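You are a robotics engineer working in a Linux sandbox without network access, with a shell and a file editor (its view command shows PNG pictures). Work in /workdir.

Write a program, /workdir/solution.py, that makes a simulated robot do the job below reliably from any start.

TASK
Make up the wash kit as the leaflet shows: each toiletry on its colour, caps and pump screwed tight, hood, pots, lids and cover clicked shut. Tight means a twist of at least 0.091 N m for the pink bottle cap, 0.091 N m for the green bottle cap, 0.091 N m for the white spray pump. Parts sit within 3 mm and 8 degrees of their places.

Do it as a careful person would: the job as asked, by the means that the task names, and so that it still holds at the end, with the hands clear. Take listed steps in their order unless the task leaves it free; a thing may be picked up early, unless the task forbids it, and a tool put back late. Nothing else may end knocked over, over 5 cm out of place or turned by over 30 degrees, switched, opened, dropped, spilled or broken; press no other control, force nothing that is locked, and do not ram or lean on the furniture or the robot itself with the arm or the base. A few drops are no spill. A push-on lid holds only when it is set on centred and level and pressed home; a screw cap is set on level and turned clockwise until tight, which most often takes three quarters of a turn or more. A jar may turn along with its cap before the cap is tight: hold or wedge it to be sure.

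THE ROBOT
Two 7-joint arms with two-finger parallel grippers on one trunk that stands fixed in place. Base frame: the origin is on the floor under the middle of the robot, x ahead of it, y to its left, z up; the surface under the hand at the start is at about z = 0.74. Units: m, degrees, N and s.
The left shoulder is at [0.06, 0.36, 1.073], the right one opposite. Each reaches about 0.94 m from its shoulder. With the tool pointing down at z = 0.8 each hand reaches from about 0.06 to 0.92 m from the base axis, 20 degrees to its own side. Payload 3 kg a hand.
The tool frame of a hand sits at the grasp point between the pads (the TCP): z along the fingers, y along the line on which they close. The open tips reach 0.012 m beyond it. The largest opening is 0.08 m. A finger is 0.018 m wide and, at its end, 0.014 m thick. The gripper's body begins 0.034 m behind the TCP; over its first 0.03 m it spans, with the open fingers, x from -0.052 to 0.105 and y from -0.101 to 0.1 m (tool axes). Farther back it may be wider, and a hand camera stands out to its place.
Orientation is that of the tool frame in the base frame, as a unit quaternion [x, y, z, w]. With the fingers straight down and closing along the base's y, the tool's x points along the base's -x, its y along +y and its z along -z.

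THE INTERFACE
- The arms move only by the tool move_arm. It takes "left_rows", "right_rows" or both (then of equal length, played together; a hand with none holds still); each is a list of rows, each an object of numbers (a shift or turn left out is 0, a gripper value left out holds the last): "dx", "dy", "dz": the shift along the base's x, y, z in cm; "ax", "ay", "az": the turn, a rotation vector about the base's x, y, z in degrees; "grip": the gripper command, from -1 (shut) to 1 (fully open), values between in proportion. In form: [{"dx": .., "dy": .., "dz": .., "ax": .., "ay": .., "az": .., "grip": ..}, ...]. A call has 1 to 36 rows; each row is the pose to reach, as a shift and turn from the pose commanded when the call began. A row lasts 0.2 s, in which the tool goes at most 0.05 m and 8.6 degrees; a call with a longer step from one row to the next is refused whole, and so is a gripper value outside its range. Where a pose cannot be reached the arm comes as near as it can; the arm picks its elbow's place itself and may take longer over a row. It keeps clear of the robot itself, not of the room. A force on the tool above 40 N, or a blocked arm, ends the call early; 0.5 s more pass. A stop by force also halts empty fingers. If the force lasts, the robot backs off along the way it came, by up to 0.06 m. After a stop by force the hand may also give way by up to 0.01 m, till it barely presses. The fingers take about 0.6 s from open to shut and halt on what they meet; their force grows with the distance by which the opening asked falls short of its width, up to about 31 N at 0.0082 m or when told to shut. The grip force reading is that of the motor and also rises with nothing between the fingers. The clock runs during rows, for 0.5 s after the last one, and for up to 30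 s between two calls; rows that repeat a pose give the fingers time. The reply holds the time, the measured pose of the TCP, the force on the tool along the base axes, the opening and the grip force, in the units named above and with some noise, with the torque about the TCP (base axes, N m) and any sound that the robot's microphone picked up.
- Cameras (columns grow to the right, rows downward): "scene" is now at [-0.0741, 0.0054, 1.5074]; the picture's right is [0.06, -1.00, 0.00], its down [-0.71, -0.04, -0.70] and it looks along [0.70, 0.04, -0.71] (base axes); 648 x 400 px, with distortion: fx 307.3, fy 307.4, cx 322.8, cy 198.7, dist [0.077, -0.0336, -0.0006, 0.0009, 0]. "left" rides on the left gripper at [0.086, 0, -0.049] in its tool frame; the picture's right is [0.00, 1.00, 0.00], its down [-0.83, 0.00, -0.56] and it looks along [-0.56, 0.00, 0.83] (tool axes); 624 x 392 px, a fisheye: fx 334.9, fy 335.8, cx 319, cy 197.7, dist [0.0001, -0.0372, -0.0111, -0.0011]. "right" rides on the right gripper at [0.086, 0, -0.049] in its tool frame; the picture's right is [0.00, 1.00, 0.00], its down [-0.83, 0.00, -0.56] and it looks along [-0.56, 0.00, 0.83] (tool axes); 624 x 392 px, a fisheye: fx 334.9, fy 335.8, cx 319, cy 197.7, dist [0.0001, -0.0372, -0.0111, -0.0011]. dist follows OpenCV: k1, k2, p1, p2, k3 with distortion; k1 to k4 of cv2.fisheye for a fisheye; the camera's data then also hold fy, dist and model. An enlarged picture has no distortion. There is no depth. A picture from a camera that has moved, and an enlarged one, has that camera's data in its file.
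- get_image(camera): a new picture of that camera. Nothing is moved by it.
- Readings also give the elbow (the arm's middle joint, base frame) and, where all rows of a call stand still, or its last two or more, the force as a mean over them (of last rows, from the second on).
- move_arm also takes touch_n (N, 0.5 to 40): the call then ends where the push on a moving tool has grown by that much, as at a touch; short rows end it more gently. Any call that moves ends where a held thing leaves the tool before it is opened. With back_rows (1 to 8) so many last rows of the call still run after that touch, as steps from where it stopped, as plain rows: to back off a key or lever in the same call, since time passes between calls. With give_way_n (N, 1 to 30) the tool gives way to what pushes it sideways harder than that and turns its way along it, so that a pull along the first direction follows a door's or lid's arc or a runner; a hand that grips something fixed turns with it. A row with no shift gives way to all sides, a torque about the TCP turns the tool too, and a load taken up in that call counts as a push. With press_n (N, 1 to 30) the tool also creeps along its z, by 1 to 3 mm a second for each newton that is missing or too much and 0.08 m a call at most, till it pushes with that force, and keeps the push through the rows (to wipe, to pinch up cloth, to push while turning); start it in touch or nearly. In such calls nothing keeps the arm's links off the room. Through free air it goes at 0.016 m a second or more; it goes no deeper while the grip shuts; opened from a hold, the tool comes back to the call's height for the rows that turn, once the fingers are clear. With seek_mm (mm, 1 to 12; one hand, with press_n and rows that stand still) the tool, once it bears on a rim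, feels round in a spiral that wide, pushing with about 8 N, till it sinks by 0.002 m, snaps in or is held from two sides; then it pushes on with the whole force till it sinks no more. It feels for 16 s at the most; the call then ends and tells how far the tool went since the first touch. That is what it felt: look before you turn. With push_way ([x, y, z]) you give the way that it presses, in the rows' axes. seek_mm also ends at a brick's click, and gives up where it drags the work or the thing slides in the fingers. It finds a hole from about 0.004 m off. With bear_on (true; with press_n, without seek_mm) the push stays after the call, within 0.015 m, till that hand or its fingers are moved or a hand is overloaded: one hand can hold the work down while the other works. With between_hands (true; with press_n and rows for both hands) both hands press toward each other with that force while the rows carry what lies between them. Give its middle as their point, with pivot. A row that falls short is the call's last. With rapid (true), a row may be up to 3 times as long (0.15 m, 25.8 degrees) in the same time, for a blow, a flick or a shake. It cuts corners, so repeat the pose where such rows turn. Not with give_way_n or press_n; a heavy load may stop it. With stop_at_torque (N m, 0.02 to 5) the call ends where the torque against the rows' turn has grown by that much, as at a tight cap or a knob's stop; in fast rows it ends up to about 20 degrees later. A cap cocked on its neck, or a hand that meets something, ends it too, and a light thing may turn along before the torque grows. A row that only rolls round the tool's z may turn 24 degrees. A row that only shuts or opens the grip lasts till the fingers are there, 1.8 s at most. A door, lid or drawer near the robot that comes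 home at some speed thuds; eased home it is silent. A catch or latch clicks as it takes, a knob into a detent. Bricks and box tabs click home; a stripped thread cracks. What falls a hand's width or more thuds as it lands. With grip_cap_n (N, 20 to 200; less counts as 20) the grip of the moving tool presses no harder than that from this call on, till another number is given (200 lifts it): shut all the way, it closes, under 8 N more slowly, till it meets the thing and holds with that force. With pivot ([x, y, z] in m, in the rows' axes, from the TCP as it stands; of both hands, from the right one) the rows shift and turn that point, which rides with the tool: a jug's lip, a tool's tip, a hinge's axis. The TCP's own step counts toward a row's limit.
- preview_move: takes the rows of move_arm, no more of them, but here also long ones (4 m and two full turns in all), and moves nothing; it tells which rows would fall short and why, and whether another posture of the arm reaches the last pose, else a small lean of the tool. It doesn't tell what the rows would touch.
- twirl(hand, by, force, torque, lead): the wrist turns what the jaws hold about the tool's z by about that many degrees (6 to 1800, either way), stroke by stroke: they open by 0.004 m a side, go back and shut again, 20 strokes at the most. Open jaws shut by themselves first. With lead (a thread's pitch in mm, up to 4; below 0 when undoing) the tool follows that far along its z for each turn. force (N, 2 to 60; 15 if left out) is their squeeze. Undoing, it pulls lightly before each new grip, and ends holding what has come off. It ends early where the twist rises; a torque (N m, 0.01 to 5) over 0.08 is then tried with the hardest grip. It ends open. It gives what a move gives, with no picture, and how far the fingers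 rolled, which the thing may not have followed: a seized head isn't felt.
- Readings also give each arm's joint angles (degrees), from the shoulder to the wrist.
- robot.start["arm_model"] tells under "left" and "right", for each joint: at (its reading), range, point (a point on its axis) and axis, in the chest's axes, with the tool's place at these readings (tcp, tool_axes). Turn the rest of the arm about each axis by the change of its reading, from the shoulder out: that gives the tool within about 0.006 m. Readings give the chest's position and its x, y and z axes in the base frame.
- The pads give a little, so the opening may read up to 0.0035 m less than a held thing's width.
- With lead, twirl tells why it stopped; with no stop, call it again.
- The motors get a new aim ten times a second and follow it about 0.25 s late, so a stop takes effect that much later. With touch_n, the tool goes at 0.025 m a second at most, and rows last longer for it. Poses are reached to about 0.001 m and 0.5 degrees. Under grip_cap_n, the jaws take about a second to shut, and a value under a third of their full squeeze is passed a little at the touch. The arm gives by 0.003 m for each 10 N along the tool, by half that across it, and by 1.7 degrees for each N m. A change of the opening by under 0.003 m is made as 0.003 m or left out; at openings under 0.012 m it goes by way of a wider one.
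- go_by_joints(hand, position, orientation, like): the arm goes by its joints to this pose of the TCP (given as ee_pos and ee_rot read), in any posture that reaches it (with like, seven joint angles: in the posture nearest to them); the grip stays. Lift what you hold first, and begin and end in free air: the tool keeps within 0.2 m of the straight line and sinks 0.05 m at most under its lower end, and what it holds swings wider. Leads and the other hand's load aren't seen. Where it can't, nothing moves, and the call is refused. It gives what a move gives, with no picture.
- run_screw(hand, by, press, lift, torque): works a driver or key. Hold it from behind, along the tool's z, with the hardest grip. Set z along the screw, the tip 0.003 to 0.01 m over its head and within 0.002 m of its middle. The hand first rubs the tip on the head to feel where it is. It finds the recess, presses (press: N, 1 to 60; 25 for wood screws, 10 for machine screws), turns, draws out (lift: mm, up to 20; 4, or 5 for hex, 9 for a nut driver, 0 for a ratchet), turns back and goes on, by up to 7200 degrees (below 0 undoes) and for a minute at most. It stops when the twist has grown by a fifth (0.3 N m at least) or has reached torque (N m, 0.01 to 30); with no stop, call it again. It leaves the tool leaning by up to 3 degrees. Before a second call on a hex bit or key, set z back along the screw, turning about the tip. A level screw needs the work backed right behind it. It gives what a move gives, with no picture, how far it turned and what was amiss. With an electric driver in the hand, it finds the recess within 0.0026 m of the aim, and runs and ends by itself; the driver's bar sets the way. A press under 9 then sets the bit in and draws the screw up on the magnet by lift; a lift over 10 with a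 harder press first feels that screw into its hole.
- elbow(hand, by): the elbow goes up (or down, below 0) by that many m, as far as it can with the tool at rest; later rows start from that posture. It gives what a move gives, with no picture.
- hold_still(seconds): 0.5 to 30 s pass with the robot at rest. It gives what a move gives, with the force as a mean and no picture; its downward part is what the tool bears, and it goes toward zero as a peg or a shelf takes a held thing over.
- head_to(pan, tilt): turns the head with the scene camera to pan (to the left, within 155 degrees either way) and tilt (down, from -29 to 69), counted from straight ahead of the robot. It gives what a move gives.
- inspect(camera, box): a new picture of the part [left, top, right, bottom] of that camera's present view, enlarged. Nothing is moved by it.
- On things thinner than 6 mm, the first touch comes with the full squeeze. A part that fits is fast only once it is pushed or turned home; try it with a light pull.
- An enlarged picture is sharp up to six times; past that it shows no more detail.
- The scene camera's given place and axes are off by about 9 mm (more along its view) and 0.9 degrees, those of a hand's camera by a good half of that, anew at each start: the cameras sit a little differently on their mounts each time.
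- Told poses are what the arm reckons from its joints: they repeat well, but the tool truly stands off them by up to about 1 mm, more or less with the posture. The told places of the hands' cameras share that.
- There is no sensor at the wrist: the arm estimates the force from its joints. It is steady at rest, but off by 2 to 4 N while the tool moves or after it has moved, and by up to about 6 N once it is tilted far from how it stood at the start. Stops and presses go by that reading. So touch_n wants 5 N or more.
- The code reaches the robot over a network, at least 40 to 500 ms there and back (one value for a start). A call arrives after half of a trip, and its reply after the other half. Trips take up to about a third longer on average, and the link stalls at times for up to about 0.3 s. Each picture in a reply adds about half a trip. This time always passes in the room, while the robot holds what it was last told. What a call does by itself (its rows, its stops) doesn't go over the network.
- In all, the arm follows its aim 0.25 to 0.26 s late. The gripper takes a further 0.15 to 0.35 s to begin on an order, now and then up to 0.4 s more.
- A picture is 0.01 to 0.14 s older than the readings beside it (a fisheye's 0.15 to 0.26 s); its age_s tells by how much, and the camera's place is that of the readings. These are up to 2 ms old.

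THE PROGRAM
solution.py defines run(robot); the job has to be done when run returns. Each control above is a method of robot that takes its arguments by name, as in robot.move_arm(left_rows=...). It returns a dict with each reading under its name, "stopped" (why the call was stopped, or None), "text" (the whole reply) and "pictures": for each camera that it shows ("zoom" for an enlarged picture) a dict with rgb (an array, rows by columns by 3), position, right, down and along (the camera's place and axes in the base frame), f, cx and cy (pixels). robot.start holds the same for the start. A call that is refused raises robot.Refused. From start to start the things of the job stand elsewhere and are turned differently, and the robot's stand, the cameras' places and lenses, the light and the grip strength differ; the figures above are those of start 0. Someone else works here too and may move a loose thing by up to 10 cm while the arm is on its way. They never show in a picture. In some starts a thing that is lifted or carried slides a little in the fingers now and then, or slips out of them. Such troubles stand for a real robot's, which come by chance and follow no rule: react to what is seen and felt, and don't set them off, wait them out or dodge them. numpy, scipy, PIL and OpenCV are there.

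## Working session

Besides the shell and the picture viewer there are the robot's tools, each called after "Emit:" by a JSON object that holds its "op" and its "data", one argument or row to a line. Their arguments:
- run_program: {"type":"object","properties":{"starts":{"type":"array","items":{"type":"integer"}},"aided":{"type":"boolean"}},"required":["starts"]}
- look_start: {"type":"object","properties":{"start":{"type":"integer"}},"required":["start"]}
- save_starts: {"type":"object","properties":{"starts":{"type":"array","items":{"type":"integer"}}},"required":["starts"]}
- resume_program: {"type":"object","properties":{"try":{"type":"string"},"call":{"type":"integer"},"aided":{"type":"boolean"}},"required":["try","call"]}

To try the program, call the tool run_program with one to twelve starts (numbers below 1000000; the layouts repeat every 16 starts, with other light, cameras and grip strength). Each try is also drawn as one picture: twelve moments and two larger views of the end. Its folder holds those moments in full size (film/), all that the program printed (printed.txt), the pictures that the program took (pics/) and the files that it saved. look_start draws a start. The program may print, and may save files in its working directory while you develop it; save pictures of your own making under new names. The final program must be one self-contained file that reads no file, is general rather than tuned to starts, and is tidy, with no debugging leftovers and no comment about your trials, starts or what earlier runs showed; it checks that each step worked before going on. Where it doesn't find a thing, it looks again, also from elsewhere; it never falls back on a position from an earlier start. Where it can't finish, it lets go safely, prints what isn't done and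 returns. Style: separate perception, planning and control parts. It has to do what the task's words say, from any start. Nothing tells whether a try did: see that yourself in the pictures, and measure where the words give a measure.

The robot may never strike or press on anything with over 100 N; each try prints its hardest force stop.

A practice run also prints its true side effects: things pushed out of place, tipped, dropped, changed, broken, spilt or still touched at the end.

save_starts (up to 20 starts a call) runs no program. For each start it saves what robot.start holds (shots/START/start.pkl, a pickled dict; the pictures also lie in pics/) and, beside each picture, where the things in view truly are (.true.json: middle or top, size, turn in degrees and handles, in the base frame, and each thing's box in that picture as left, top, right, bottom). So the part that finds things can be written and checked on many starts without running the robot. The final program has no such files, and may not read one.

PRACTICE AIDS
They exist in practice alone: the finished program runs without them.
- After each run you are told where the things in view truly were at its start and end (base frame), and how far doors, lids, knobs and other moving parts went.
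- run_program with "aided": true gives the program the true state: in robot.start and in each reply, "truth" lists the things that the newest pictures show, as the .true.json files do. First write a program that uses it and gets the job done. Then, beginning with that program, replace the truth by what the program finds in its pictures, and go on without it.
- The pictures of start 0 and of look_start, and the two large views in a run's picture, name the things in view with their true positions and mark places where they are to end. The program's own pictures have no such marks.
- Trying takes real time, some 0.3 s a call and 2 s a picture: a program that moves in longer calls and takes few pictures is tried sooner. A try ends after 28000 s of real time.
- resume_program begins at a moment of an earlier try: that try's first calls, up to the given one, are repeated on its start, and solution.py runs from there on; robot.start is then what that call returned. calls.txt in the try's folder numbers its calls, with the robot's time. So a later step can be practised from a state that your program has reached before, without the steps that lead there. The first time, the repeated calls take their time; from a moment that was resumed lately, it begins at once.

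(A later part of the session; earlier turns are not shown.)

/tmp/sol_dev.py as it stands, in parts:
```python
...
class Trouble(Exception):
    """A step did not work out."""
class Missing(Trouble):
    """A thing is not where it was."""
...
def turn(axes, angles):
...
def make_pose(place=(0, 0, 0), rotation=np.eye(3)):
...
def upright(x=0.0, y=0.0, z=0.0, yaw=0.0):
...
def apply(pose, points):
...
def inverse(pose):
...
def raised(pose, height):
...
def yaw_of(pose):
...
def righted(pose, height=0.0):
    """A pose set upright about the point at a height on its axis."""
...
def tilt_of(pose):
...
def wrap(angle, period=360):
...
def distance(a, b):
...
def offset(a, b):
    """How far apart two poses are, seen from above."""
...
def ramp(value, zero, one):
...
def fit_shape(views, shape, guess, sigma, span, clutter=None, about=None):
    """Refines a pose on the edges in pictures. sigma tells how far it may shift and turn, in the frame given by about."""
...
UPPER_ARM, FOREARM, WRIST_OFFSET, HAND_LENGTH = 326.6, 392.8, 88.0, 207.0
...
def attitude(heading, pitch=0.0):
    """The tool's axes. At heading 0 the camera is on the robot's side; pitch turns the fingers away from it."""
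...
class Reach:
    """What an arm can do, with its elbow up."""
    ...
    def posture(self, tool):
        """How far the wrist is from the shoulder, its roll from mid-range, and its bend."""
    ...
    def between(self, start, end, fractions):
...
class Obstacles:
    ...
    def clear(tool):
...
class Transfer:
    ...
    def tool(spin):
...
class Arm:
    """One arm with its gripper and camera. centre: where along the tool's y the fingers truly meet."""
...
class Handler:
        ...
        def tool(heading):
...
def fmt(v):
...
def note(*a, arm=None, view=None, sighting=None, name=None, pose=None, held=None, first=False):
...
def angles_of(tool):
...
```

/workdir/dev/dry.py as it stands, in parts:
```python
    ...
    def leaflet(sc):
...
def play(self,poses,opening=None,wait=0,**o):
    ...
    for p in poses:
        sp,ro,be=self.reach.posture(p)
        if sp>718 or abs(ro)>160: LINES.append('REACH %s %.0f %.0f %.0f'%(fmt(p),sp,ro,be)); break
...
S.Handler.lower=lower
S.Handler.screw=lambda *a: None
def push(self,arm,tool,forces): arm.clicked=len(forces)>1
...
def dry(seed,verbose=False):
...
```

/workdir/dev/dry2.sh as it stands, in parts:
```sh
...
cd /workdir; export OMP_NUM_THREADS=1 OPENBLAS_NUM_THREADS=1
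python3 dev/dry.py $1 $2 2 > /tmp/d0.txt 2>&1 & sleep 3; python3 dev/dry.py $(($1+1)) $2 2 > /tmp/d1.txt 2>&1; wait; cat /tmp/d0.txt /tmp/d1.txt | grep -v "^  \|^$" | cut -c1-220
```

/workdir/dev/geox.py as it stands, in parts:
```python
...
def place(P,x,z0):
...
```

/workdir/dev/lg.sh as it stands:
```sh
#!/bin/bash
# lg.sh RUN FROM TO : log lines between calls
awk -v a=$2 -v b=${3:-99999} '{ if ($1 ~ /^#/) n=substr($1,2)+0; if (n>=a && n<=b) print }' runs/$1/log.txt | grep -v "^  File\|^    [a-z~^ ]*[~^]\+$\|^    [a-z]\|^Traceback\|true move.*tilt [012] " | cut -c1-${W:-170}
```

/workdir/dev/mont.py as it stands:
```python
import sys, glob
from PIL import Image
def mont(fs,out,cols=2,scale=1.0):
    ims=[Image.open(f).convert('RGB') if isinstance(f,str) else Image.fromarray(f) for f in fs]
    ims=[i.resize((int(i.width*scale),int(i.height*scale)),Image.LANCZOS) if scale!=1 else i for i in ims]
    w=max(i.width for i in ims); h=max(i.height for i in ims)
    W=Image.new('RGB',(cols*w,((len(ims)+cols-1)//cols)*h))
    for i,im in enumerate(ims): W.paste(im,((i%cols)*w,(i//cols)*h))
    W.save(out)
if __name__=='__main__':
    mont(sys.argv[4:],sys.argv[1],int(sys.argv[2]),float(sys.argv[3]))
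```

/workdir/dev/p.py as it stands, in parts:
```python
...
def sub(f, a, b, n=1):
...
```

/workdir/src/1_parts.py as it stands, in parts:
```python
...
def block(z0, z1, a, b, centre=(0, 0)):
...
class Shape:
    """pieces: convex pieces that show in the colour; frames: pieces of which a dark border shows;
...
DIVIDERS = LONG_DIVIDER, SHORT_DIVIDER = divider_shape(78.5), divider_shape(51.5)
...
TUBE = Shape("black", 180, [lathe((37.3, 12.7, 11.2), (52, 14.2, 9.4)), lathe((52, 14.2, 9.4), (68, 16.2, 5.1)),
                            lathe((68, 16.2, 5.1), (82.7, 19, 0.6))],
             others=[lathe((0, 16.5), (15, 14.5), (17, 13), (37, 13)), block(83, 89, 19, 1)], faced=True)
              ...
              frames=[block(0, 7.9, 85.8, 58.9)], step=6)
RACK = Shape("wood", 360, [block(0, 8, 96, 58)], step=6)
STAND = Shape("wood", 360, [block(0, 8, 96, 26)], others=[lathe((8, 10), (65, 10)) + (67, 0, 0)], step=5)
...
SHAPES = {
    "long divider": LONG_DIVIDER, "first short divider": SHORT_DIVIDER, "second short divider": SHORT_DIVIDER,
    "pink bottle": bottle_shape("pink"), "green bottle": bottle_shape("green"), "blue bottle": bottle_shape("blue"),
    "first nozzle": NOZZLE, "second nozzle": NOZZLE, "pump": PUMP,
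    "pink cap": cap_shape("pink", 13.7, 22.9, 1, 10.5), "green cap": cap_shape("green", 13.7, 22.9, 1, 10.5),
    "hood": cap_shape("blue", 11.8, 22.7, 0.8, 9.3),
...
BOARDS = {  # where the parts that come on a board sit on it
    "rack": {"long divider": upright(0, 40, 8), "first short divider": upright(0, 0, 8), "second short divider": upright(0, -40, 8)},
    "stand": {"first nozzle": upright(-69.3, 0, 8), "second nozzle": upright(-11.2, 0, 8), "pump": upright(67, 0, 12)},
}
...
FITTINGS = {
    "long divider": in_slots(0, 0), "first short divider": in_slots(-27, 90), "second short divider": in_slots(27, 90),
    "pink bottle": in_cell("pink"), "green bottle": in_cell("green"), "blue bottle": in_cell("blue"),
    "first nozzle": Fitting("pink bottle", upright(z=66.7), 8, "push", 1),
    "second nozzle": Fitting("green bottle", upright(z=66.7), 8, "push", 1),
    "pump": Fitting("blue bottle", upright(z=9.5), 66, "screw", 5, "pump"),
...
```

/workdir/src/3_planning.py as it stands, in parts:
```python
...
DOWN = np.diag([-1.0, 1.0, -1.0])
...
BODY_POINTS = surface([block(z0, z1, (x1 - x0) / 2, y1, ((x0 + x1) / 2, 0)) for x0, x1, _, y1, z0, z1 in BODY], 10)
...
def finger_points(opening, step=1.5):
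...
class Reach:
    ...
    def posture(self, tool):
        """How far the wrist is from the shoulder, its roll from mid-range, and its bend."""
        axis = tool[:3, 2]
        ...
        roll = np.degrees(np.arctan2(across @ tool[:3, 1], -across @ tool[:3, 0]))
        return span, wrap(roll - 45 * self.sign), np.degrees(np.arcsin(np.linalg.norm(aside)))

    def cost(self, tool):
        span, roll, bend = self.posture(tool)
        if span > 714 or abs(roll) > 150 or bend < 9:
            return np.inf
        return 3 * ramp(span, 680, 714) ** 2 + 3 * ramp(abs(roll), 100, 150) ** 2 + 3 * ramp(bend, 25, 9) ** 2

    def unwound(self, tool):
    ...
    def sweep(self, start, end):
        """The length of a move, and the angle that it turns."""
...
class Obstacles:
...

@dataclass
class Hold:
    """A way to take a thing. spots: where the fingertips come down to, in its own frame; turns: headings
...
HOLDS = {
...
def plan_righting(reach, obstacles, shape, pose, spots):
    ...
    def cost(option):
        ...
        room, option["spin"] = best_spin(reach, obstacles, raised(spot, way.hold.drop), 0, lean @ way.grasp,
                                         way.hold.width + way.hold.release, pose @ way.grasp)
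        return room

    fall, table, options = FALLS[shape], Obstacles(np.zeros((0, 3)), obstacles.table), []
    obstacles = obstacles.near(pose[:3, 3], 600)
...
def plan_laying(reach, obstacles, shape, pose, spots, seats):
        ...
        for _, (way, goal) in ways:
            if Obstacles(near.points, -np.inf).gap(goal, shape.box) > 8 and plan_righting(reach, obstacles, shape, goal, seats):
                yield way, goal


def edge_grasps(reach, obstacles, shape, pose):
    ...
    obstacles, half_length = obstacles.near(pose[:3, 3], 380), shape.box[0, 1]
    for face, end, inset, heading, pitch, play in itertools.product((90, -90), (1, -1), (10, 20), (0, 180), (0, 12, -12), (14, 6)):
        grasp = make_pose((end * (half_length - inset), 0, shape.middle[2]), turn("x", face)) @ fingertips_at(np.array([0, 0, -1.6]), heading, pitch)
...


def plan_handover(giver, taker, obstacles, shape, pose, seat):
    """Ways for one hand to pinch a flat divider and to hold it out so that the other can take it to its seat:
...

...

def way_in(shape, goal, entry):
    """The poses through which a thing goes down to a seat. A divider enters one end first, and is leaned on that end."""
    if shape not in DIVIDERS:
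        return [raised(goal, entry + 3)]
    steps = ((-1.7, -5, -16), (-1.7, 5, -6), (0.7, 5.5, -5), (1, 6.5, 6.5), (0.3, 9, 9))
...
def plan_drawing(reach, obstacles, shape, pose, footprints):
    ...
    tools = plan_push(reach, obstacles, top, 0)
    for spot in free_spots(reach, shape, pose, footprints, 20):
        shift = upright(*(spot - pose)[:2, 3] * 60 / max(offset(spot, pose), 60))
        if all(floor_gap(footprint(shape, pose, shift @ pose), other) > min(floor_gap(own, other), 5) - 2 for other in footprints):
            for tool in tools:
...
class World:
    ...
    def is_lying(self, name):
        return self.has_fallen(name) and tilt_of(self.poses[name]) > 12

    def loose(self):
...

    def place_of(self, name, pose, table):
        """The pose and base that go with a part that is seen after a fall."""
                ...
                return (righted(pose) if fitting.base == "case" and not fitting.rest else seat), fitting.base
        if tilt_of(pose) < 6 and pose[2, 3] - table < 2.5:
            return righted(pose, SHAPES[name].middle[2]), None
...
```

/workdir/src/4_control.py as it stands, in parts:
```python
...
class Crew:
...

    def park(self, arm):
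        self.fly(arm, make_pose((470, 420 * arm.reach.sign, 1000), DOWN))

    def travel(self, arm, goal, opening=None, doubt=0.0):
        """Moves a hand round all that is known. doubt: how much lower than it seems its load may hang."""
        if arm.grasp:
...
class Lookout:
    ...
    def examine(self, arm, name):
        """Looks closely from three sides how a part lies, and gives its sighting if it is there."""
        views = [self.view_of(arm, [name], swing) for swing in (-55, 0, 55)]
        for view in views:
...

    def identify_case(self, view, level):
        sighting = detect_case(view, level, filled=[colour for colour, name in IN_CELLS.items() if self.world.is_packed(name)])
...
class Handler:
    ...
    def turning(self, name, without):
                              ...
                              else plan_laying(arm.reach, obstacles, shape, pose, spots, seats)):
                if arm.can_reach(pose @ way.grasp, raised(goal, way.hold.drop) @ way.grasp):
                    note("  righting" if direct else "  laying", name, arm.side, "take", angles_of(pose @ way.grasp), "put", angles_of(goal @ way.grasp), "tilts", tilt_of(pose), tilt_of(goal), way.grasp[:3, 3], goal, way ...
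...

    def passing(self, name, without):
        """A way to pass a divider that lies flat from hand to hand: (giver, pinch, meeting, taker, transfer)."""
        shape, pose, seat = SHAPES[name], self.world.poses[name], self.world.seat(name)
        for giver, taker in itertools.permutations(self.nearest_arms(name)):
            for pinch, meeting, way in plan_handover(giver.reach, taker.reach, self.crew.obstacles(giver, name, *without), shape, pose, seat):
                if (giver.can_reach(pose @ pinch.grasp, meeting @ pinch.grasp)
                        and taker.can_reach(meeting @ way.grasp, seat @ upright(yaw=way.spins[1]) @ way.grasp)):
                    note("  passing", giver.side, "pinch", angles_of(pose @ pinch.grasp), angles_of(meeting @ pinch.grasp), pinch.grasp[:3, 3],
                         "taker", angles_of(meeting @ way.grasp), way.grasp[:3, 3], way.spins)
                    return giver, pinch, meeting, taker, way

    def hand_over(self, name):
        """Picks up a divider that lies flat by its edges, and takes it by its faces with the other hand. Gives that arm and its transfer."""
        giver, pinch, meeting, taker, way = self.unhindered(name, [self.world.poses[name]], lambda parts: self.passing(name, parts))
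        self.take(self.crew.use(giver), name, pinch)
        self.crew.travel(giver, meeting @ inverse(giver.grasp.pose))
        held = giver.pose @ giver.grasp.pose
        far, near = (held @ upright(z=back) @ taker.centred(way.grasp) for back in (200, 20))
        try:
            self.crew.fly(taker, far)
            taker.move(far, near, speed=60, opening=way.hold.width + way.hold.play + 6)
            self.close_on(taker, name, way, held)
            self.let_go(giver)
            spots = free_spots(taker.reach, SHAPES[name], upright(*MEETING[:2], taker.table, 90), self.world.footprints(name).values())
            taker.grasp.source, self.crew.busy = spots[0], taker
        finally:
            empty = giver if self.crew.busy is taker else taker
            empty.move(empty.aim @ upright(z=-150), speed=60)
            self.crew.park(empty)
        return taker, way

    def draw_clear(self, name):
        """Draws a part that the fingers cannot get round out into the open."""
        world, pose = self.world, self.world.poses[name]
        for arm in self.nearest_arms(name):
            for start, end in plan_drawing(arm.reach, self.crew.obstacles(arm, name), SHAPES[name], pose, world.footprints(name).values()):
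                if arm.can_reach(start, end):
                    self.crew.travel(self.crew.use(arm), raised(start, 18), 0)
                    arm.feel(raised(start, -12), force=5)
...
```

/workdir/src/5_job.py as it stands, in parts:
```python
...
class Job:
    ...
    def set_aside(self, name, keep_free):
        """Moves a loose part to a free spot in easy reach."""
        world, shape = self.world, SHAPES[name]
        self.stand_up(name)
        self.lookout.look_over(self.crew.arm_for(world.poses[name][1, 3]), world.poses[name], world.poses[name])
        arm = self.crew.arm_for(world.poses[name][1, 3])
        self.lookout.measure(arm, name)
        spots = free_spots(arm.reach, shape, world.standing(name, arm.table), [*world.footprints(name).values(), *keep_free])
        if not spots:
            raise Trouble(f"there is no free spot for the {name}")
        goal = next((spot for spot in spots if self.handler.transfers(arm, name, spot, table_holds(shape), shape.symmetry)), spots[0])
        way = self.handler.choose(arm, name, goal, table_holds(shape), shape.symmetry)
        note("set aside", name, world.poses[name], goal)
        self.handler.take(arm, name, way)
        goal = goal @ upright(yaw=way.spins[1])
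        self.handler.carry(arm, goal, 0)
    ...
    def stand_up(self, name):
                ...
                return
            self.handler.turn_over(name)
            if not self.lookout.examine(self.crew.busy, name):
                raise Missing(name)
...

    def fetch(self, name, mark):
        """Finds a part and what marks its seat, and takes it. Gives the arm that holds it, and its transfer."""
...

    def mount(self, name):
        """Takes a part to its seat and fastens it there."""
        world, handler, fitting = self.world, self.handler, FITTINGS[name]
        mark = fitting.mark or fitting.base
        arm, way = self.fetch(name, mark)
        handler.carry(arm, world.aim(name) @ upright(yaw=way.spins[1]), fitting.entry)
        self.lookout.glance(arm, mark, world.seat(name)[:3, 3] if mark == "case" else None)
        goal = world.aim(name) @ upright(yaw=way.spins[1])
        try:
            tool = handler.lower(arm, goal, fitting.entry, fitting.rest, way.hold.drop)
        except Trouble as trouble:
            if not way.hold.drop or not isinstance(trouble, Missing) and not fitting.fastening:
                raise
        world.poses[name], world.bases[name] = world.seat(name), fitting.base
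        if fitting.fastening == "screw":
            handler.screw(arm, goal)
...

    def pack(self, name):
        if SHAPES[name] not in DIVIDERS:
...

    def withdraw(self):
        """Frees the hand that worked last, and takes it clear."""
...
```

View /tmp/m2.png

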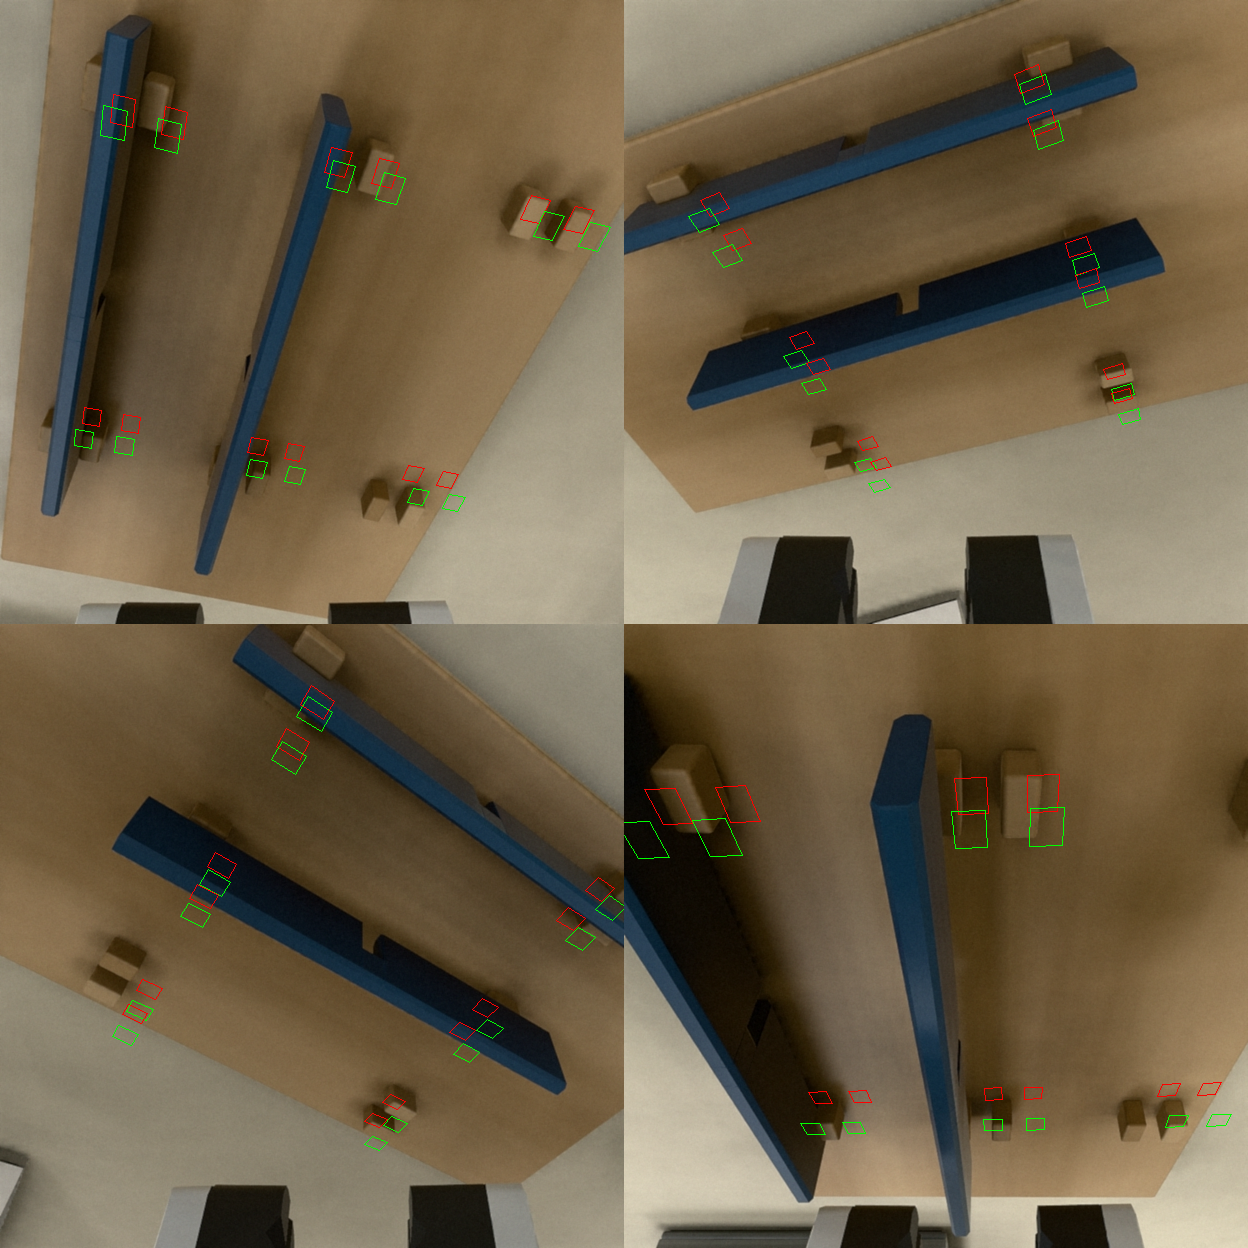

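```bash
cd /workdir; cat > /tmp/t2.py <<'EOF'
import sys; sys.path.insert(0,'/workdir/dev')
from dry import *
import dry as D
def j5(self, tool):
        axis = tool[:3, 2]
        hinge = tool[:3, 3] - HAND_LENGTH * axis - self.shoulder
        across = np.r_[hinge[:2], 0] / np.linalg.norm(hinge[:2])
        for _ in range(5):
            wrist = hinge - WRIST_OFFSET * across
            span, level = np.linalg.norm(wrist), np.linalg.norm(wrist[:2])
            corner = np.arccos(min(1.0, (span ** 2 + FOREARM ** 2 - UPPER_ARM ** 2) / (2 * span * FOREARM)))
            slope = np.arctan2(wrist[2], level) - corner - np.radians(12)
            forearm = np.r_[np.cos(slope) * wrist[:2] / level, np.sin(slope)]
            aside = forearm - (forearm @ axis) * axis
            across = across + 2 * aside / np.linalg.norm(aside)
            across = across - (across @ axis) * axis
            across /= np.linalg.norm(across)
        side=np.cross((0,0,1),forearm); side/=np.linalg.norm(side); down=np.cross(side,forearm)
        return np.degrees(np.arctan2(axis@side,axis@down))
r=Reach(-1)
def P(p,h,pi,ro=0): return make_pose(p, attitude(h,pi))
for t in r.between(P((607,-141,790),178.9,-50.9),P((697,-50,910),120.2,60),np.linspace(0,1,6)): print(np.round(angles_of(t)), np.round(r.posture(t)), round(j5(r,t)))
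rec=[]
p0=S.Arm.play
def play(self,poses,*a,**k):
    v=[abs(j5(self.reach,p)) for p in poses]; i=int(np.argmax(v))
    if v[i]>85: rec.append((round(v[i]),round(self.reach.posture(poses[i])[2]),self.grasp and self.grasp.name, fmt(poses[i][:3,3]), fmt(angles_of(poses[i]))))
    p0(self,poses,*a,**k)
S.Arm.play=play
for s in map(int,sys.argv[1:]):
    rec.clear(); dry(s); print(len(rec)); [print(x) for x in sorted(set(rec),key=lambda x:-x[0])[:8]]
EOF
export OMP_NUM_THREADS=1 OPENBLAS_NUM_THREADS=1; (python3 /tmp/t2.py 3 4 > /tmp/d0.txt 2>&1 &); sleep 3; python3 /tmp/t2.py 5 6; sleep 8; tail -n +7 /tmp/d0.txt; grep -h "took" runs/04[034]*/log.txt | grep -o "j\[[^]]*\] m\[[^]]*\]" | tr -d 'jm[]' | awk '{a=$1<0?-$1:$1; if (a>70) print}' | sort -n | uniq | head -30
```

```text
[179. -51.   0.] [485.  24.  29.] -139
[162. -31. -19.] [488.  47.  11.] 177
[154.  -8. -26.] [ 505. -141.   10.] 61
[147.  16. -27.] [ 547. -119.   37.] 51
[139.  39. -21.] [ 607. -101.   63.] 51
[120.  60.  -0.] [669. -82.  87.] 56
5 ok 55s moved ['pink bottle', 'green cap'] []
5
(138, 16, None, '[562.8 320.3 762.8]', '[-163.4 -35.0 0.0]')
(137, 16, 'soap', '[562.8 320.3 772.8]', '[-163.4 -35.0 0.0]')
(137, 16, None, '[562.8 320.3 774.8]', '[-163.4 -35.0 0.0]')
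(134, 15, None, '[562.8 320.3 787.8]', '[-163.4 -35.0 0.0]')
(86, 17, 'soap', '[626.7 0.0 780.8]', '[180.0 -35.0 0.0]')
6 ok 57s moved ['soap lid'] ['B soap lid']
0
3 ok 51s moved ['cover'] ['B cover']
3
(131, 22, 'cover', '[743.9 -476.5 855.3]', '[150.2 -55.0 0.0]')
(129, 21, None, '[743.9 -476.5 870.3]', '[150.2 -55.0 -0.0]')
(129, 20, 'cover', '[743.9 -476.5 875.3]', '[150.2 -55.0 0.0]')
4 ok 52s moved ['orange pot'] []
0
-150   25   -1 490  31  30
-147   47  -43 490  31  30
-146   46  -42 490  31  30
-145   37  -26 490  31  30
-145   37  -26 490  31  31
-145   37  -27 490  31  30
-85  15 -56 526 -10  21
-80  30 -85 555 -49  16
 73  69 -51 581 -29  41
 73  71 -35 677 -34  51
 74  64 -65 502 -22  32
 74  70 -26 590 -54  42
 76  64 -82 492  -6  30
  77   54 -103 520  35  26
 77  68 -61 531 -24  35
  79   48 -110 537  52  27
 83  45 -88 577  27  22
  94   62 -113 514  49  21
```

```bash
cd /workdir; grep -h "preview" runs/044_start6*/log.txt | grep -v "meet the other" | sed 's/ *preview #[0-9]* //; s/row [0-9, ]*(row/(row/; s/short by.*degrees;//' | cut -c1-170 | sort | uniq -c | sort -rn | head -12; W=160 dev/lg.sh 044_start60 321 345; W=160 dev/lg.sh 044_start62 792 815
```

```text
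     94 right hand would fall short: (row 2: joint 1, 7 at its end (1 is at the shoulder);  no clear posture reaches the last pose from here)
     36 right hand would fall short: (row 2: joint 1, 7 at its end (1 is at the shoulder);  another posture of the arm reaches the last pose)
     11 left hand would fall short: (row 9: joint 6 at its end (1 is at the shoulder);  another posture of the arm reaches the last pose)
      8 right hand would fall short: (row 2: joint 1 at its end (1 is at the shoulder);  no clear posture reaches the last pose from here)
      8 right hand would fall short: (row 2: joint 1 at its end (1 is at the shoulder);  another posture of the arm reaches the last pose)
      6 right hand would fall short: (row 2: joint 1, 7 at its end (1 is at the shoulder);  no clear posture reaches the last pose from here; it does with the tool turned by [15.
      1 left hand would fall short: (row 9: joint 3, 7 at its end (1 is at the shoulder);  another posture of the arm reaches the last pose)
#321   passing left pinch [-9.5 0.0 0.1] [0.0 -0.0 -45.0] [-58.5 11.4 9.6] taker [18.2 -17.4 47.8] [-0.2 0.0 23.6] (0, 0)
#325   took long divider error [-0.3 -0.0 -0.0] 26.70 j[-9 31 21] m[555 -60  31] | w18.0 f[0.6 -0.6 0.6] 
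      true move long divider [692.0 87.0 742.0] -> [621.0 -5.0 927.0] tilt 45 yaw 0.0
#330   took long divider error [0.3 -0.2 -0.7] 34.40 j[35 68 -8] m[606  30  76] | w3.1 f[1.1 1.2 1.4] 
#334   in hand long divider 0.92 [-0.6 1.2 0.8] [-0.0 0.0 0.0]
#336   carried long divider 0.93 0.93 [0.5 -0.0 -0.5] [0.0 1.0 -0.1]
#337   saw case (736.2 -38.5 738.9 y-85.0) 0.97 moved [0.6 1.4 -0.0] 0.07 ERR [0.2 0.5] 0
      true move long divider [734.0 -40.0 793.0] -> [735.0 -37.0 783.0] tilt 4 yaw -85.0
#338   over [0.0 0.3 0.0] [-0.3 -0.1 0.0]
#339   lowered [0.4 -0.2 0.9] [-0.0 0.3 0.1] | w3.1 f[0.9 0.7 -0.2] touch
#342   saw case (735.2 -38.0 738.8 y-85.1) 1.00 moved [-1.0 0.6 -0.1] -0.16 ERR [0.2 1.0] -0
#342   saw long divider (735.1 -41.1 742.9 y-84.9) 0.93 moved [-0.0 -3.1 0.0] 0.22 ERR [0.1 -2.1] 0
#342   CHECK long divider [3.1 -0.2] 0.22
RESCUED long divider
== step 2 done; resume ck03 at call 342; t 544 cpu 68
#345   look over
#345     still case 0.87
#345     still pink bottle 0.87
#345     still green bottle 0.80
#345     still soap holder 0.87
#345     still orange pot 0.87
#345     still soap 0.87
#345     still soap lid 0.87
#345     still second short divider 0.87
#792   passing left pinch [-23.8 -12.1 -0.3] [-28.5 -8.5 -45.6] [-41.8 13.0 9.6] taker [178.2 17.4 -47.8] [29.8 0.0 23.6] (0, 180)
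#796   took first short divider error [-0.2 -0.5 0.4] 38.20 j[-1 74 -7] m[711 -38  74] | w17.9 f[0.3 -1.5 0.4] 
#801   took first short divider error [-0.2 -0.2 -0.0] 38.00 j[  55   56 -187] m[ 573 -144   61] | w3.0 f[1.9 0.2 -1.1] 
#805   in hand first short divider 0.64 [0.0 1.1 -0.5] [-0.2 0.3 -0.8]
#808   carried first short divider 0.66 0.54 [3.8 0.0 6.3] [-0.0 4.6 -0.0]
#809   saw case (670.1 1.5 739.6 y-90.3) 1.00 moved [0.2 1.8 0.2] -0.23 ERR [0.1 1.5] -0
#812   over [0.0 0.2 0.5] [-0.0 -0.0 0.0]
#813   lowered [-0.1 0.1 1.8] [-0.1 0.1 0.1] | w3.0 f[0.0 0.6 -0.5] touch
```

```bash
cd /workdir; W=160 dev/lg.sh 044_start62 813 818 | grep -v still;  W=160 dev/lg.sh 044_start62 889 920 | grep -v still; ls runs/044_start62/fit080* runs/044_start62/fit09[01]*
```

```text
#813   lowered [-0.1 0.1 1.8] [-0.1 0.1 0.1] | w3.0 f[0.0 0.6 -0.5] touch
#816   saw case (668.7 1.4 739.3 y-90.5) 1.00 moved [-1.4 -0.1 -0.2] -0.21 ERR [-0.3 1.4] -1
#816   saw first short divider (670.5 28.2 743.5 y-1.0) 0.88 moved [1.5 -0.2 0.0] -0.48 ERR [1.5 1.2] -0
#816   CHECK first short divider [1.5 0.1] -0.48
RESCUED first short divider
== step 3 done; resume ck04 at call 816; t 916 cpu 32
#889   passing left pinch [111.4 -11.9 -0.9] [-8.5 -8.5 -45.6] [-41.2 -13.0 9.6] taker [-0.0 -0.0 45.0] [30.0 0.0 21.0] (0, 180)
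#893   took second short divider error [0.1 -0.2 -0.1] 37.80 j[23 28 95] m[ 573 -141   28] | w17.5 f[0.4 -0.8 0.0] 
#898   took second short divider error [0.5 0.6 -0.5] 38.00 j[-2 19 17] m[506  17  43] | w3.0 f[1.4 -2.4 0.6] 
#902   in hand second short divider 0.91 [0.8 0.3 -0.1] [-0.0 -0.3 -0.6]
#904   carried second short divider 0.79 0.59 [0.1 -0.5 8.7] [-0.0 1.8 0.6]
#905   saw case (669.0 1.1 739.1 y-90.5) 1.00 moved [0.3 1.3 -0.4] -0.02 ERR [-0.0 1.1] -0
#908   over [-0.1 -0.3 -0.1] [-0.1 0.2 -0.3]
#909   lowered [-0.4 -0.1 16.2] [-0.0 -1.6 -0.1] | w3.0 f[-0.2 0.8 -0.6] touch
#910   urged [-1.4 0.6 7.6] | w3.0 f[-2.3 -1.0 3.2] 
#917   over [-0.5 0.5 -0.0] [0.0 -0.0 -0.1]
#918   lowered [-1.0 0.5 6.2] [0.2 -0.2 -0.1] | w3.0 f[0.6 -0.8 -0.9] touch
#919   urged [-0.8 0.5 4.7] | w3.0 f[-2.1 -0.3 8.1] 
runs/044_start62/fit0805.jpg
runs/044_start62/fit0808.jpg
runs/044_start62/fit0809c.jpg
runs/044_start62/fit0902.jpg
runs/044_start62/fit0904.jpg
runs/044_start62/fit0905c.jpg
```

```bash
cd /workdir; W=160 dev/lg.sh 044_start62 919 925 | grep -v still; ls runs/044_start62/fit092*;  python3 dev/mont.py /tmp/m1.png 3 0.7 runs/044_start62/fit0805.jpg runs/044_start62/fit0808.jpg runs/044_start62/fit0902.jpg runs/044_start62/fit0904.jpg runs/044_start62/fit0905c.jpg $(ls runs/044_start62/fit092*.jpg | head -1)
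```

```text
#919   urged [-0.8 0.5 4.7] | w3.0 f[-2.1 -0.3 8.1] 
#922   saw case (669.2 1.1 739.0 y-90.5) 1.00 moved [0.2 0.0 -0.5] -0.05 ERR [0.2 0.1] -1
#922   saw second short divider (668.4 -27.4 743.5 y-2.8) 0.94 moved [-0.5 -1.5 0.0] -2.23 ERR [-1.6 -0.4] -2
#922   CHECK second short divider [-0.5 -2.0] -2.23
RESCUED second short divider
== step 5 done; resume ck06 at call 922; t 1130 cpu 29
#925   look over
runs/044_start62/fit0922.jpg
runs/044_start62/fit0922c.jpg
runs/044_start62/fit0925.jpg
runs/044_start62/fit0927c.jpg
runs/044_start62/fit0929.jpg
```

View /tmp/m1.png

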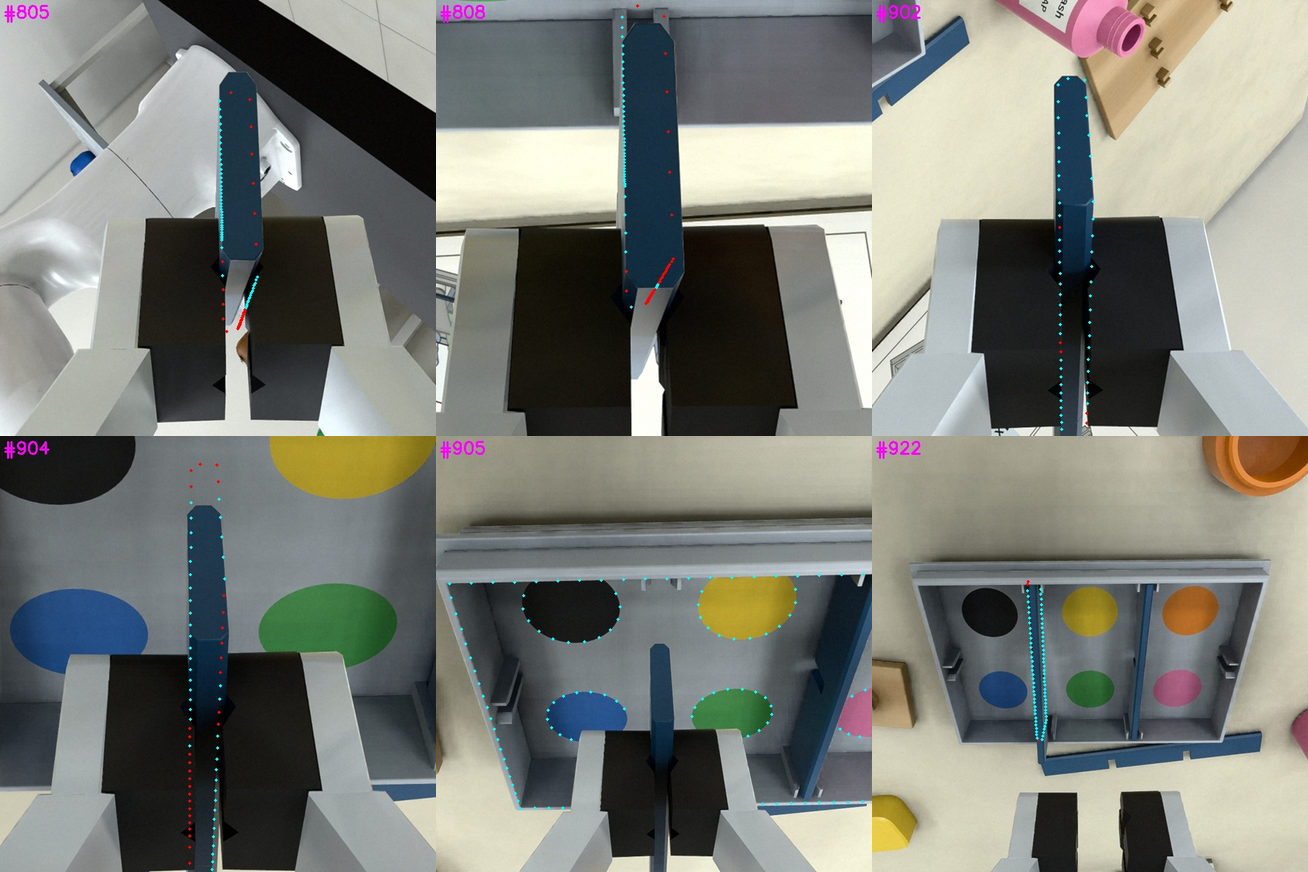

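```bash
cd /workdir; cat > /tmp/e2.py <<'EOF'
import sys, re; sys.path.insert(0,'/workdir/dev')
from p import sub
def between(f,a,b,new):
    s=open(f).read(); i=s.index(a); j=s.index(b,i); open(f,'w').write(s[:i]+new+s[j:])
P,C,J='src/3_planning.py','src/4_control.py','src/5_job.py'
sub('src/1_parts.py','''RACK = Shape("wood", 360, [block(0, 8, 96, 58)], step=6)''',
'''RACK = Shape("wood", 360, [block(0, 8, 96, 58)], others=[block(8, 14.5, 4, 6.5, (x, y)) for x in (-40, 40) for y in (-40, 0, 40)], step=5)''')
sub('src/1_parts.py','''@dataclass
class Fall:''','''LEAFLET = (("long divider",), ("first short divider", "second short divider"), ("pink bottle", "green bottle", "blue bottle"),
           ("first nozzle", "second nozzle", "pump"), ("pink cap", "green cap", "hood"), ("soap holder", "orange pot", "tube"),
           ("soap", "purple pot"), ("soap lid", "pot lid"), ("cover",))


@dataclass
class Fall:''')
sub(P,'''its roll from mid-range, and its bend."""''','''its roll from mid-range, its bend, and the forearm's roll."""''')
sub(P,'''        return span, wrap(roll - 45 * self.sign), np.degrees(np.arcsin(np.linalg.norm(aside)))
''','''        outward = np.arctan2(axis[1] * forearm[0] - axis[0] * forearm[1], (axis @ forearm) * forearm[2] - axis[2])
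        return span, wrap(roll - 45 * self.sign), np.degrees(np.arcsin(np.linalg.norm(aside))), np.degrees(outward)
''')
sub(P,'''        span, roll, bend = self.posture(tool)
        if span > 714 or abs(roll) > 150 or bend < 9:
            return np.inf
        return 3 * ramp(span, 680, 714) ** 2 + 3 * ramp(abs(roll), 100, 150) ** 2 + 3 * ramp(bend, 25, 9) ** 2
''','''        span, roll, bend, outward = self.posture(tool)
        strains = np.array([(span - 680) / 34, (abs(roll) - 100) / 50, (25 - bend) / 16, (abs(outward) - 85) / 60])
        return 3 * (np.maximum(strains, 0) ** 2).sum() if strains.max() <= 1 else np.inf

    def passes(self, start, end):
        """Whether the wrist can follow a straight move."""
        return all(self.cost(tool) < np.inf for tool in self.between(start, end, np.linspace(0, 1, 2 + int(self.sweep(start, end)[1] / 5))))
''')
sub(P,'''                                         way.hold.width + way.hold.release, pose @ way.grasp)
        return room
''','''                                         way.hold.width + way.hold.release, pose @ way.grasp)
        put = spot @ upright(yaw=option["spin"]) @ lean @ way.grasp
        return room if room < np.inf and reach.passes(pose @ way.grasp, put) else np.inf
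''')
sub(P,'''            if Obstacles(near.points, -np.inf).gap(goal, shape.box) > 8 and plan_righting(reach, obstacles, shape, goal, seats):''',
'''            if (Obstacles(near.points, -np.inf).gap(goal, shape.box) > 8 and reach.passes(pose @ way.grasp, goal @ way.grasp)
                    and plan_righting(reach, obstacles, shape, goal, seats)):''')
sub(P,'(1, -1), (10, 20), (0, 180)','(1, -1), (10, 20, 28), (0, 180)')
between(P,'def plan_handover','def way_in','''def plan_handover(giver, taker, obstacles, shape, pose):
    """Ways for one hand to pinch a flat divider and to hold it out so that the other can take it by its faces:
    (the giver's transfer, the pose in which the hands meet, the taker's transfer), best first."""
    def cost(option):
        pinch, _, way = option
        hand = Obstacles(apply(pinch.grasp, np.vstack([BODY_POINTS, finger_points(shape.height + 16, 5)])), -np.inf)
        return room_cost(hand.hand_gap(way.grasp, way.hold.width + way.hold.play, APPROACH, 14), 14, 6)

    takes = [(abs(pitch) / 15 + abs(x) / 25, Transfer(HOLDS[shape][0], fingertips_at(np.array([x, 0, 8]), heading, pitch), (0, 0)))
             for x, heading, pitch in itertools.product((0, 25, -25, 40, -40), (0, 180), (0, 15, -15))]
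    options = []
    for (least, pinch), yaw, lean in itertools.product(edge_grasps(giver, obstacles, shape, pose), (0, 20, -20, 180, 160, 200), (45, -45)):
        meeting = upright(*MEETING, yaw) @ make_pose(rotation=turn("x", lean))
        if meeting[1, 2] * taker.sign > 0 and (meeting @ pinch.grasp)[2, 2] < -0.5:
            least += giver.cost(meeting @ pinch.grasp) + abs(wrap(yaw, 180)) / 40
            options += [(least + more + taker.cost(meeting @ way.grasp), (pinch, meeting, way)) for more, way in takes
                        if way.grasp[0, 3] * pinch.grasp[0, 3] <= 0]
    return [option for _, option in cheapest(options, cost, 12)]


''')
sub(P,'''    if shape not in DIVIDERS:
        return [raised(goal, entry + 3)]''','''    if shape not in DIVIDERS or not entry:
        return [raised(goal, entry + 3)]''')
sub(P,'''    for spot in free_spots(reach, shape, pose, footprints, 20):
        shift = upright(*(spot - pose)[:2, 3] * 60 / max(offset(spot, pose), 60))
        if all(''','''    for spot in free_spots(reach, shape, pose, footprints, 40):
        shift = upright(*(spot - pose)[:2, 3] * 60 / max(offset(spot, pose), 60))
        if offset(spot, pose) > 25 and all(''')
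sub(P,'''and all(floor_gap(footprint(shape, pose, shift @ pose), other) > min(floor_gap(own, other), 5) - 2 for other in footprints):''',
'''and all(floor_gap(swept, other) > min(floor_gap(own, other), 5) - 2 for other in footprints):''')
sub(P,'''60))
        if offset(spot, pose) > 25''','''60))
        swept = footprint(shape, pose, shift @ pose)
        if offset(spot, pose) > 25''')
sub(P,'''tilt_of(self.poses[name]) > 12
''','''tilt_of(self.poses[name]) > (25 if SHAPES[name] in DIVIDERS else 12)
''')
between(P,'    def place_of','        if tilt_of(pose) < 6 and','''    def is_seat(self, name, pose):
        """Whether a part that is seen in a pose is in its place, if not yet fastened."""
        fitting, shape = FITTINGS[name], SHAPES[name]
        if tilt_of(pose) > 12 or fitting.base != "case" and not self.is_packed(fitting.base):
            return False
        error = inverse(self.seat(name)) @ pose
        if shape in DIVIDERS:
            return abs(apply(error, np.outer(shape.box[0, :2], (1, 0, 0)))[:, 1:]).max() < 2.8
        askew = wrap(yaw_of(error), shape.period) if shape.period and shape is not TUBE else 0
        return np.linalg.norm(error[:2, 3]) < 6 and abs(askew) < 12 and error[2, 3] < fitting.rest + 6

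    def place_of(self, name, pose, table):
        """The pose and base that go with a part that is seen after a fall."""
        fitting = FITTINGS[name]
        if self.is_seat(name, pose):
            return (righted(pose) if fitting.base == "case" and not fitting.rest else self.seat(name)), fitting.base
''')
sub(C,'''    def park(self, arm):
        self.fly(arm, make_pose((470, 420 * arm.reach.sign, 1000), DOWN))
''','''    def park(self, arm):
        rest = make_pose((470, 420 * arm.reach.sign, 1000), DOWN)
        if distance(arm.aim, rest) > 5:
            self.fly(arm, rest)
''')
between(C,'        views = [self.view_of(arm, [name], swing) for swing in (-55','    def identify_case','''        world, shape = self.world, SHAPES[name]
        views = [self.view_of(arm, [name], swing) for swing in (-55, 0, 55)]
        for view in views:
            note("  examine", name, view=view)
        options = self.after_fall(views, name, arm.table)
        if world.bases[name] in BOARDS or world.is_packed(name):
            kept = fit_shape(views, shape, world.standing(name, arm.table), standing(shape, 2), 3, world.cloud("cover", name))
            note("  kept", name, kept.support, kept.pose, tilt_of(kept.pose))
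            if world.is_seat(name, kept.pose) if world.is_packed(name) else tilt_of(kept.pose) < 8:
                options.append((kept, {name: righted(kept.pose, shape.middle[2])}, {}))
        return self.adopt(options, name, SURE)

''')
sub(C,'''                if arm.can_reach(pose @ way.grasp, raised(goal''','''                if self.crew.use(arm).can_reach(pose @ way.grasp, raised(goal''')
sub(C,'''                if arm.can_reach(start, end):
                    self.crew.travel(self.crew.use(arm), raised''','''                if self.crew.use(arm).can_reach(start, end):
                    self.crew.travel(arm, raised''')
between(C,'    def passing','    def draw_clear','''    def passing(self, name, without):
        """A way to pass a divider that lies flat from hand to hand and to stand it up: (giver, pinch, meeting, taker, transfer, goal)."""
        shape, pose, use = SHAPES[name], self.world.poses[name], self.crew.use
        for giver, taker in itertools.permutations(self.nearest_arms(name)):
            obstacles = self.crew.obstacles(taker, name, *without)
            spots = free_spots(taker.reach, shape, upright(*MEETING[:2], taker.table, 90), self.world.footprints(name, *without).values())
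            for pinch, meeting, way in plan_handover(giver.reach, taker.reach, obstacles, shape, pose):
                goal = next(setting_down(taker.reach, obstacles, spots, way, meeting @ way.grasp), None)
                if (goal is not None and use(giver).can_reach(pose @ pinch.grasp, meeting @ pinch.grasp)
                        and use(taker).can_reach(meeting @ way.grasp, goal @ way.grasp)):
                    note("  passing", giver.side, "pinch", angles_of(pose @ pinch.grasp), angles_of(meeting @ pinch.grasp), pinch.grasp[:3, 3],
                         "taker", angles_of(meeting @ way.grasp), way.grasp[:3, 3], goal)
                    return giver, pinch, meeting, taker, way, goal

    def hand_over(self, name):
        """Picks up a divider that lies flat by its edges, takes it by its faces with the other hand, and stands it on the table."""
        giver, pinch, meeting, taker, way, goal = self.unhindered(name, [self.world.poses[name]], lambda parts: self.passing(name, parts))
        self.take(self.crew.use(giver), name, pinch)
        self.crew.travel(giver, meeting @ inverse(giver.grasp.pose))
        held = giver.pose @ giver.grasp.pose
        far, near = (held @ upright(z=back) @ taker.centred(way.grasp) for back in (200, 20))
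        try:
            self.crew.fly(taker, far)
            taker.move(far, near, speed=60, opening=way.hold.width + way.hold.play + 6)
            self.close_on(taker, name, way, held)
            self.let_go(giver)
            taker.grasp.source, self.crew.busy = goal, taker
        finally:
            empty = giver if self.crew.busy is taker else taker
            empty.move(empty.aim @ upright(z=-150), speed=60)
            self.crew.park(empty)
        self.put_back(taker)

''')
sub(P,'''def way_in''','''def setting_down(reach, obstacles, spots, way, like):
    """The poses, at some spots, in which a divider that is held can be stood on the table."""
    for spot in spots:
        cost, spin = best_spin(reach, obstacles.near(spot[:3, 3], 330), spot, 180, way.grasp, way.hold.width + way.hold.play, like)
        if cost < 8:
            yield spot @ upright(yaw=spin)


def way_in''')
sub(J,'''            self.handler.turn_over(name)
''','''            self.handler.hand_over(name) if SHAPES[name] in DIVIDERS else self.handler.turn_over(name)
''')
between(J,'    def fetch','        handler.carry(arm, world.aim','''    def mount(self, name):
        """Finds a part and what marks its seat, takes it there and fastens it."""
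        world, handler, fitting, shape = self.world, self.handler, FITTINGS[name], SHAPES[name]
        mark = fitting.mark or fitting.base
        self.lookout.look_over(self.pick_arm(name), world.poses[name], world.seat(name))
        arm = self.pick_arm(name)
        self.lookout.measure(arm, mark)
        view = self.lookout.measure(arm, name)
        if world.is_lying(name):
            raise Trouble(f"the {name} has fallen over")
        if "bottle" in name:
            self.lookout.read_label(arm, name, view)
        way = handler.choose(arm, name, world.aim(name), HOLDS[shape], shape.symmetry)
        handler.take(arm, name, way)
''')
between(J,'    def pack(self','    def withdraw','''    def check_slots(self, name):
        """Makes sure that both ends of a divider are down in their slots."""
        self.lookout.measure(self.crew.busy, "case")
        if not self.lookout.examine(self.crew.busy, name):
            raise Missing(name)
        if not self.world.is_packed(name):
            raise Trouble(f"the {name} is not in its slots")

    def pack(self, name):
        """Puts a part in its place. The rack goes back while there is still a divider to draw it by."""
        if self.world.riders("rack") == [name]:
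            self.move_rack(self.rack_home)
        self.stand_up(name)
        if not self.world.is_packed(name):
            self.mount(name)
        if SHAPES[name] in DIVIDERS:
            self.check_slots(name)
        else:
            if FITTINGS[name].rest and name not in self.fastened:
                self.screw_down(name) if FITTINGS[name].fastening == "screw" else self.press_down(name)
                self.fastened.add(name)
            self.true_up(name)
        self.done.append(name)

    def pack_all(self, names):
        """Packs the parts of a step of the leaflet. One that cannot be had yet is tried again after the others."""
        waiting = []
        for name in names:
            try:
                self.persist(self.pack, name)
            except Trouble:
                if self.crew.busy.grasp or name == names[-1] and not waiting:
                    raise
                waiting.append(name)
        for name in waiting:
            self.persist(self.pack, name)

    def review(self):
        """Looks over the tall parts, which the cover has to pass."""
        for name in ("pink cap", "green cap", "hood", "tube"):
            self.persist(self.true_up, name)

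    def steps(self):
        packing = [(self.pack_all, names) for names in LEAFLET]
        return [(self.lookout.survey,), (self.arrange,), *packing[:-1], (self.review,), packing[-1]]

''')
sub('dev/dry.py','sp,ro,be=','sp,ro,be,_=')
sub('dev/dry.py','S.Handler.screw=','S.Job.check_slots=lambda *a: None\nS.Handler.screw=')
EOF
python3 /tmp/e2.py; grep -n "def move_rack" -A12 src/5_job.py
```

```text
117:    def move_rack(self, goal):
118-        """Draws the rack along by the divider that is nearest."""
119-        world = self.world
120-        if offset(goal, world.poses["rack"]) > 1:
121-            arm = self.crew.use(self.crew.left)
122-            nearest = min(world.riders("rack"), key=lambda name: apply(inverse(goal), world.poses[name][:3, 3])[1])
123-            self.lookout.measure(arm, nearest)
124-            end = goal @ inverse(world.poses["rack"]) @ world.poses[nearest]
125-            self.handler.drag(arm, nearest, end, RACK_HOLDS, world.riders("rack"))
126-            world.put("rack", goal)
127-
128-    def pick_arm(self, name):
129-        """The arm that takes a part to its seat most easily."""
```

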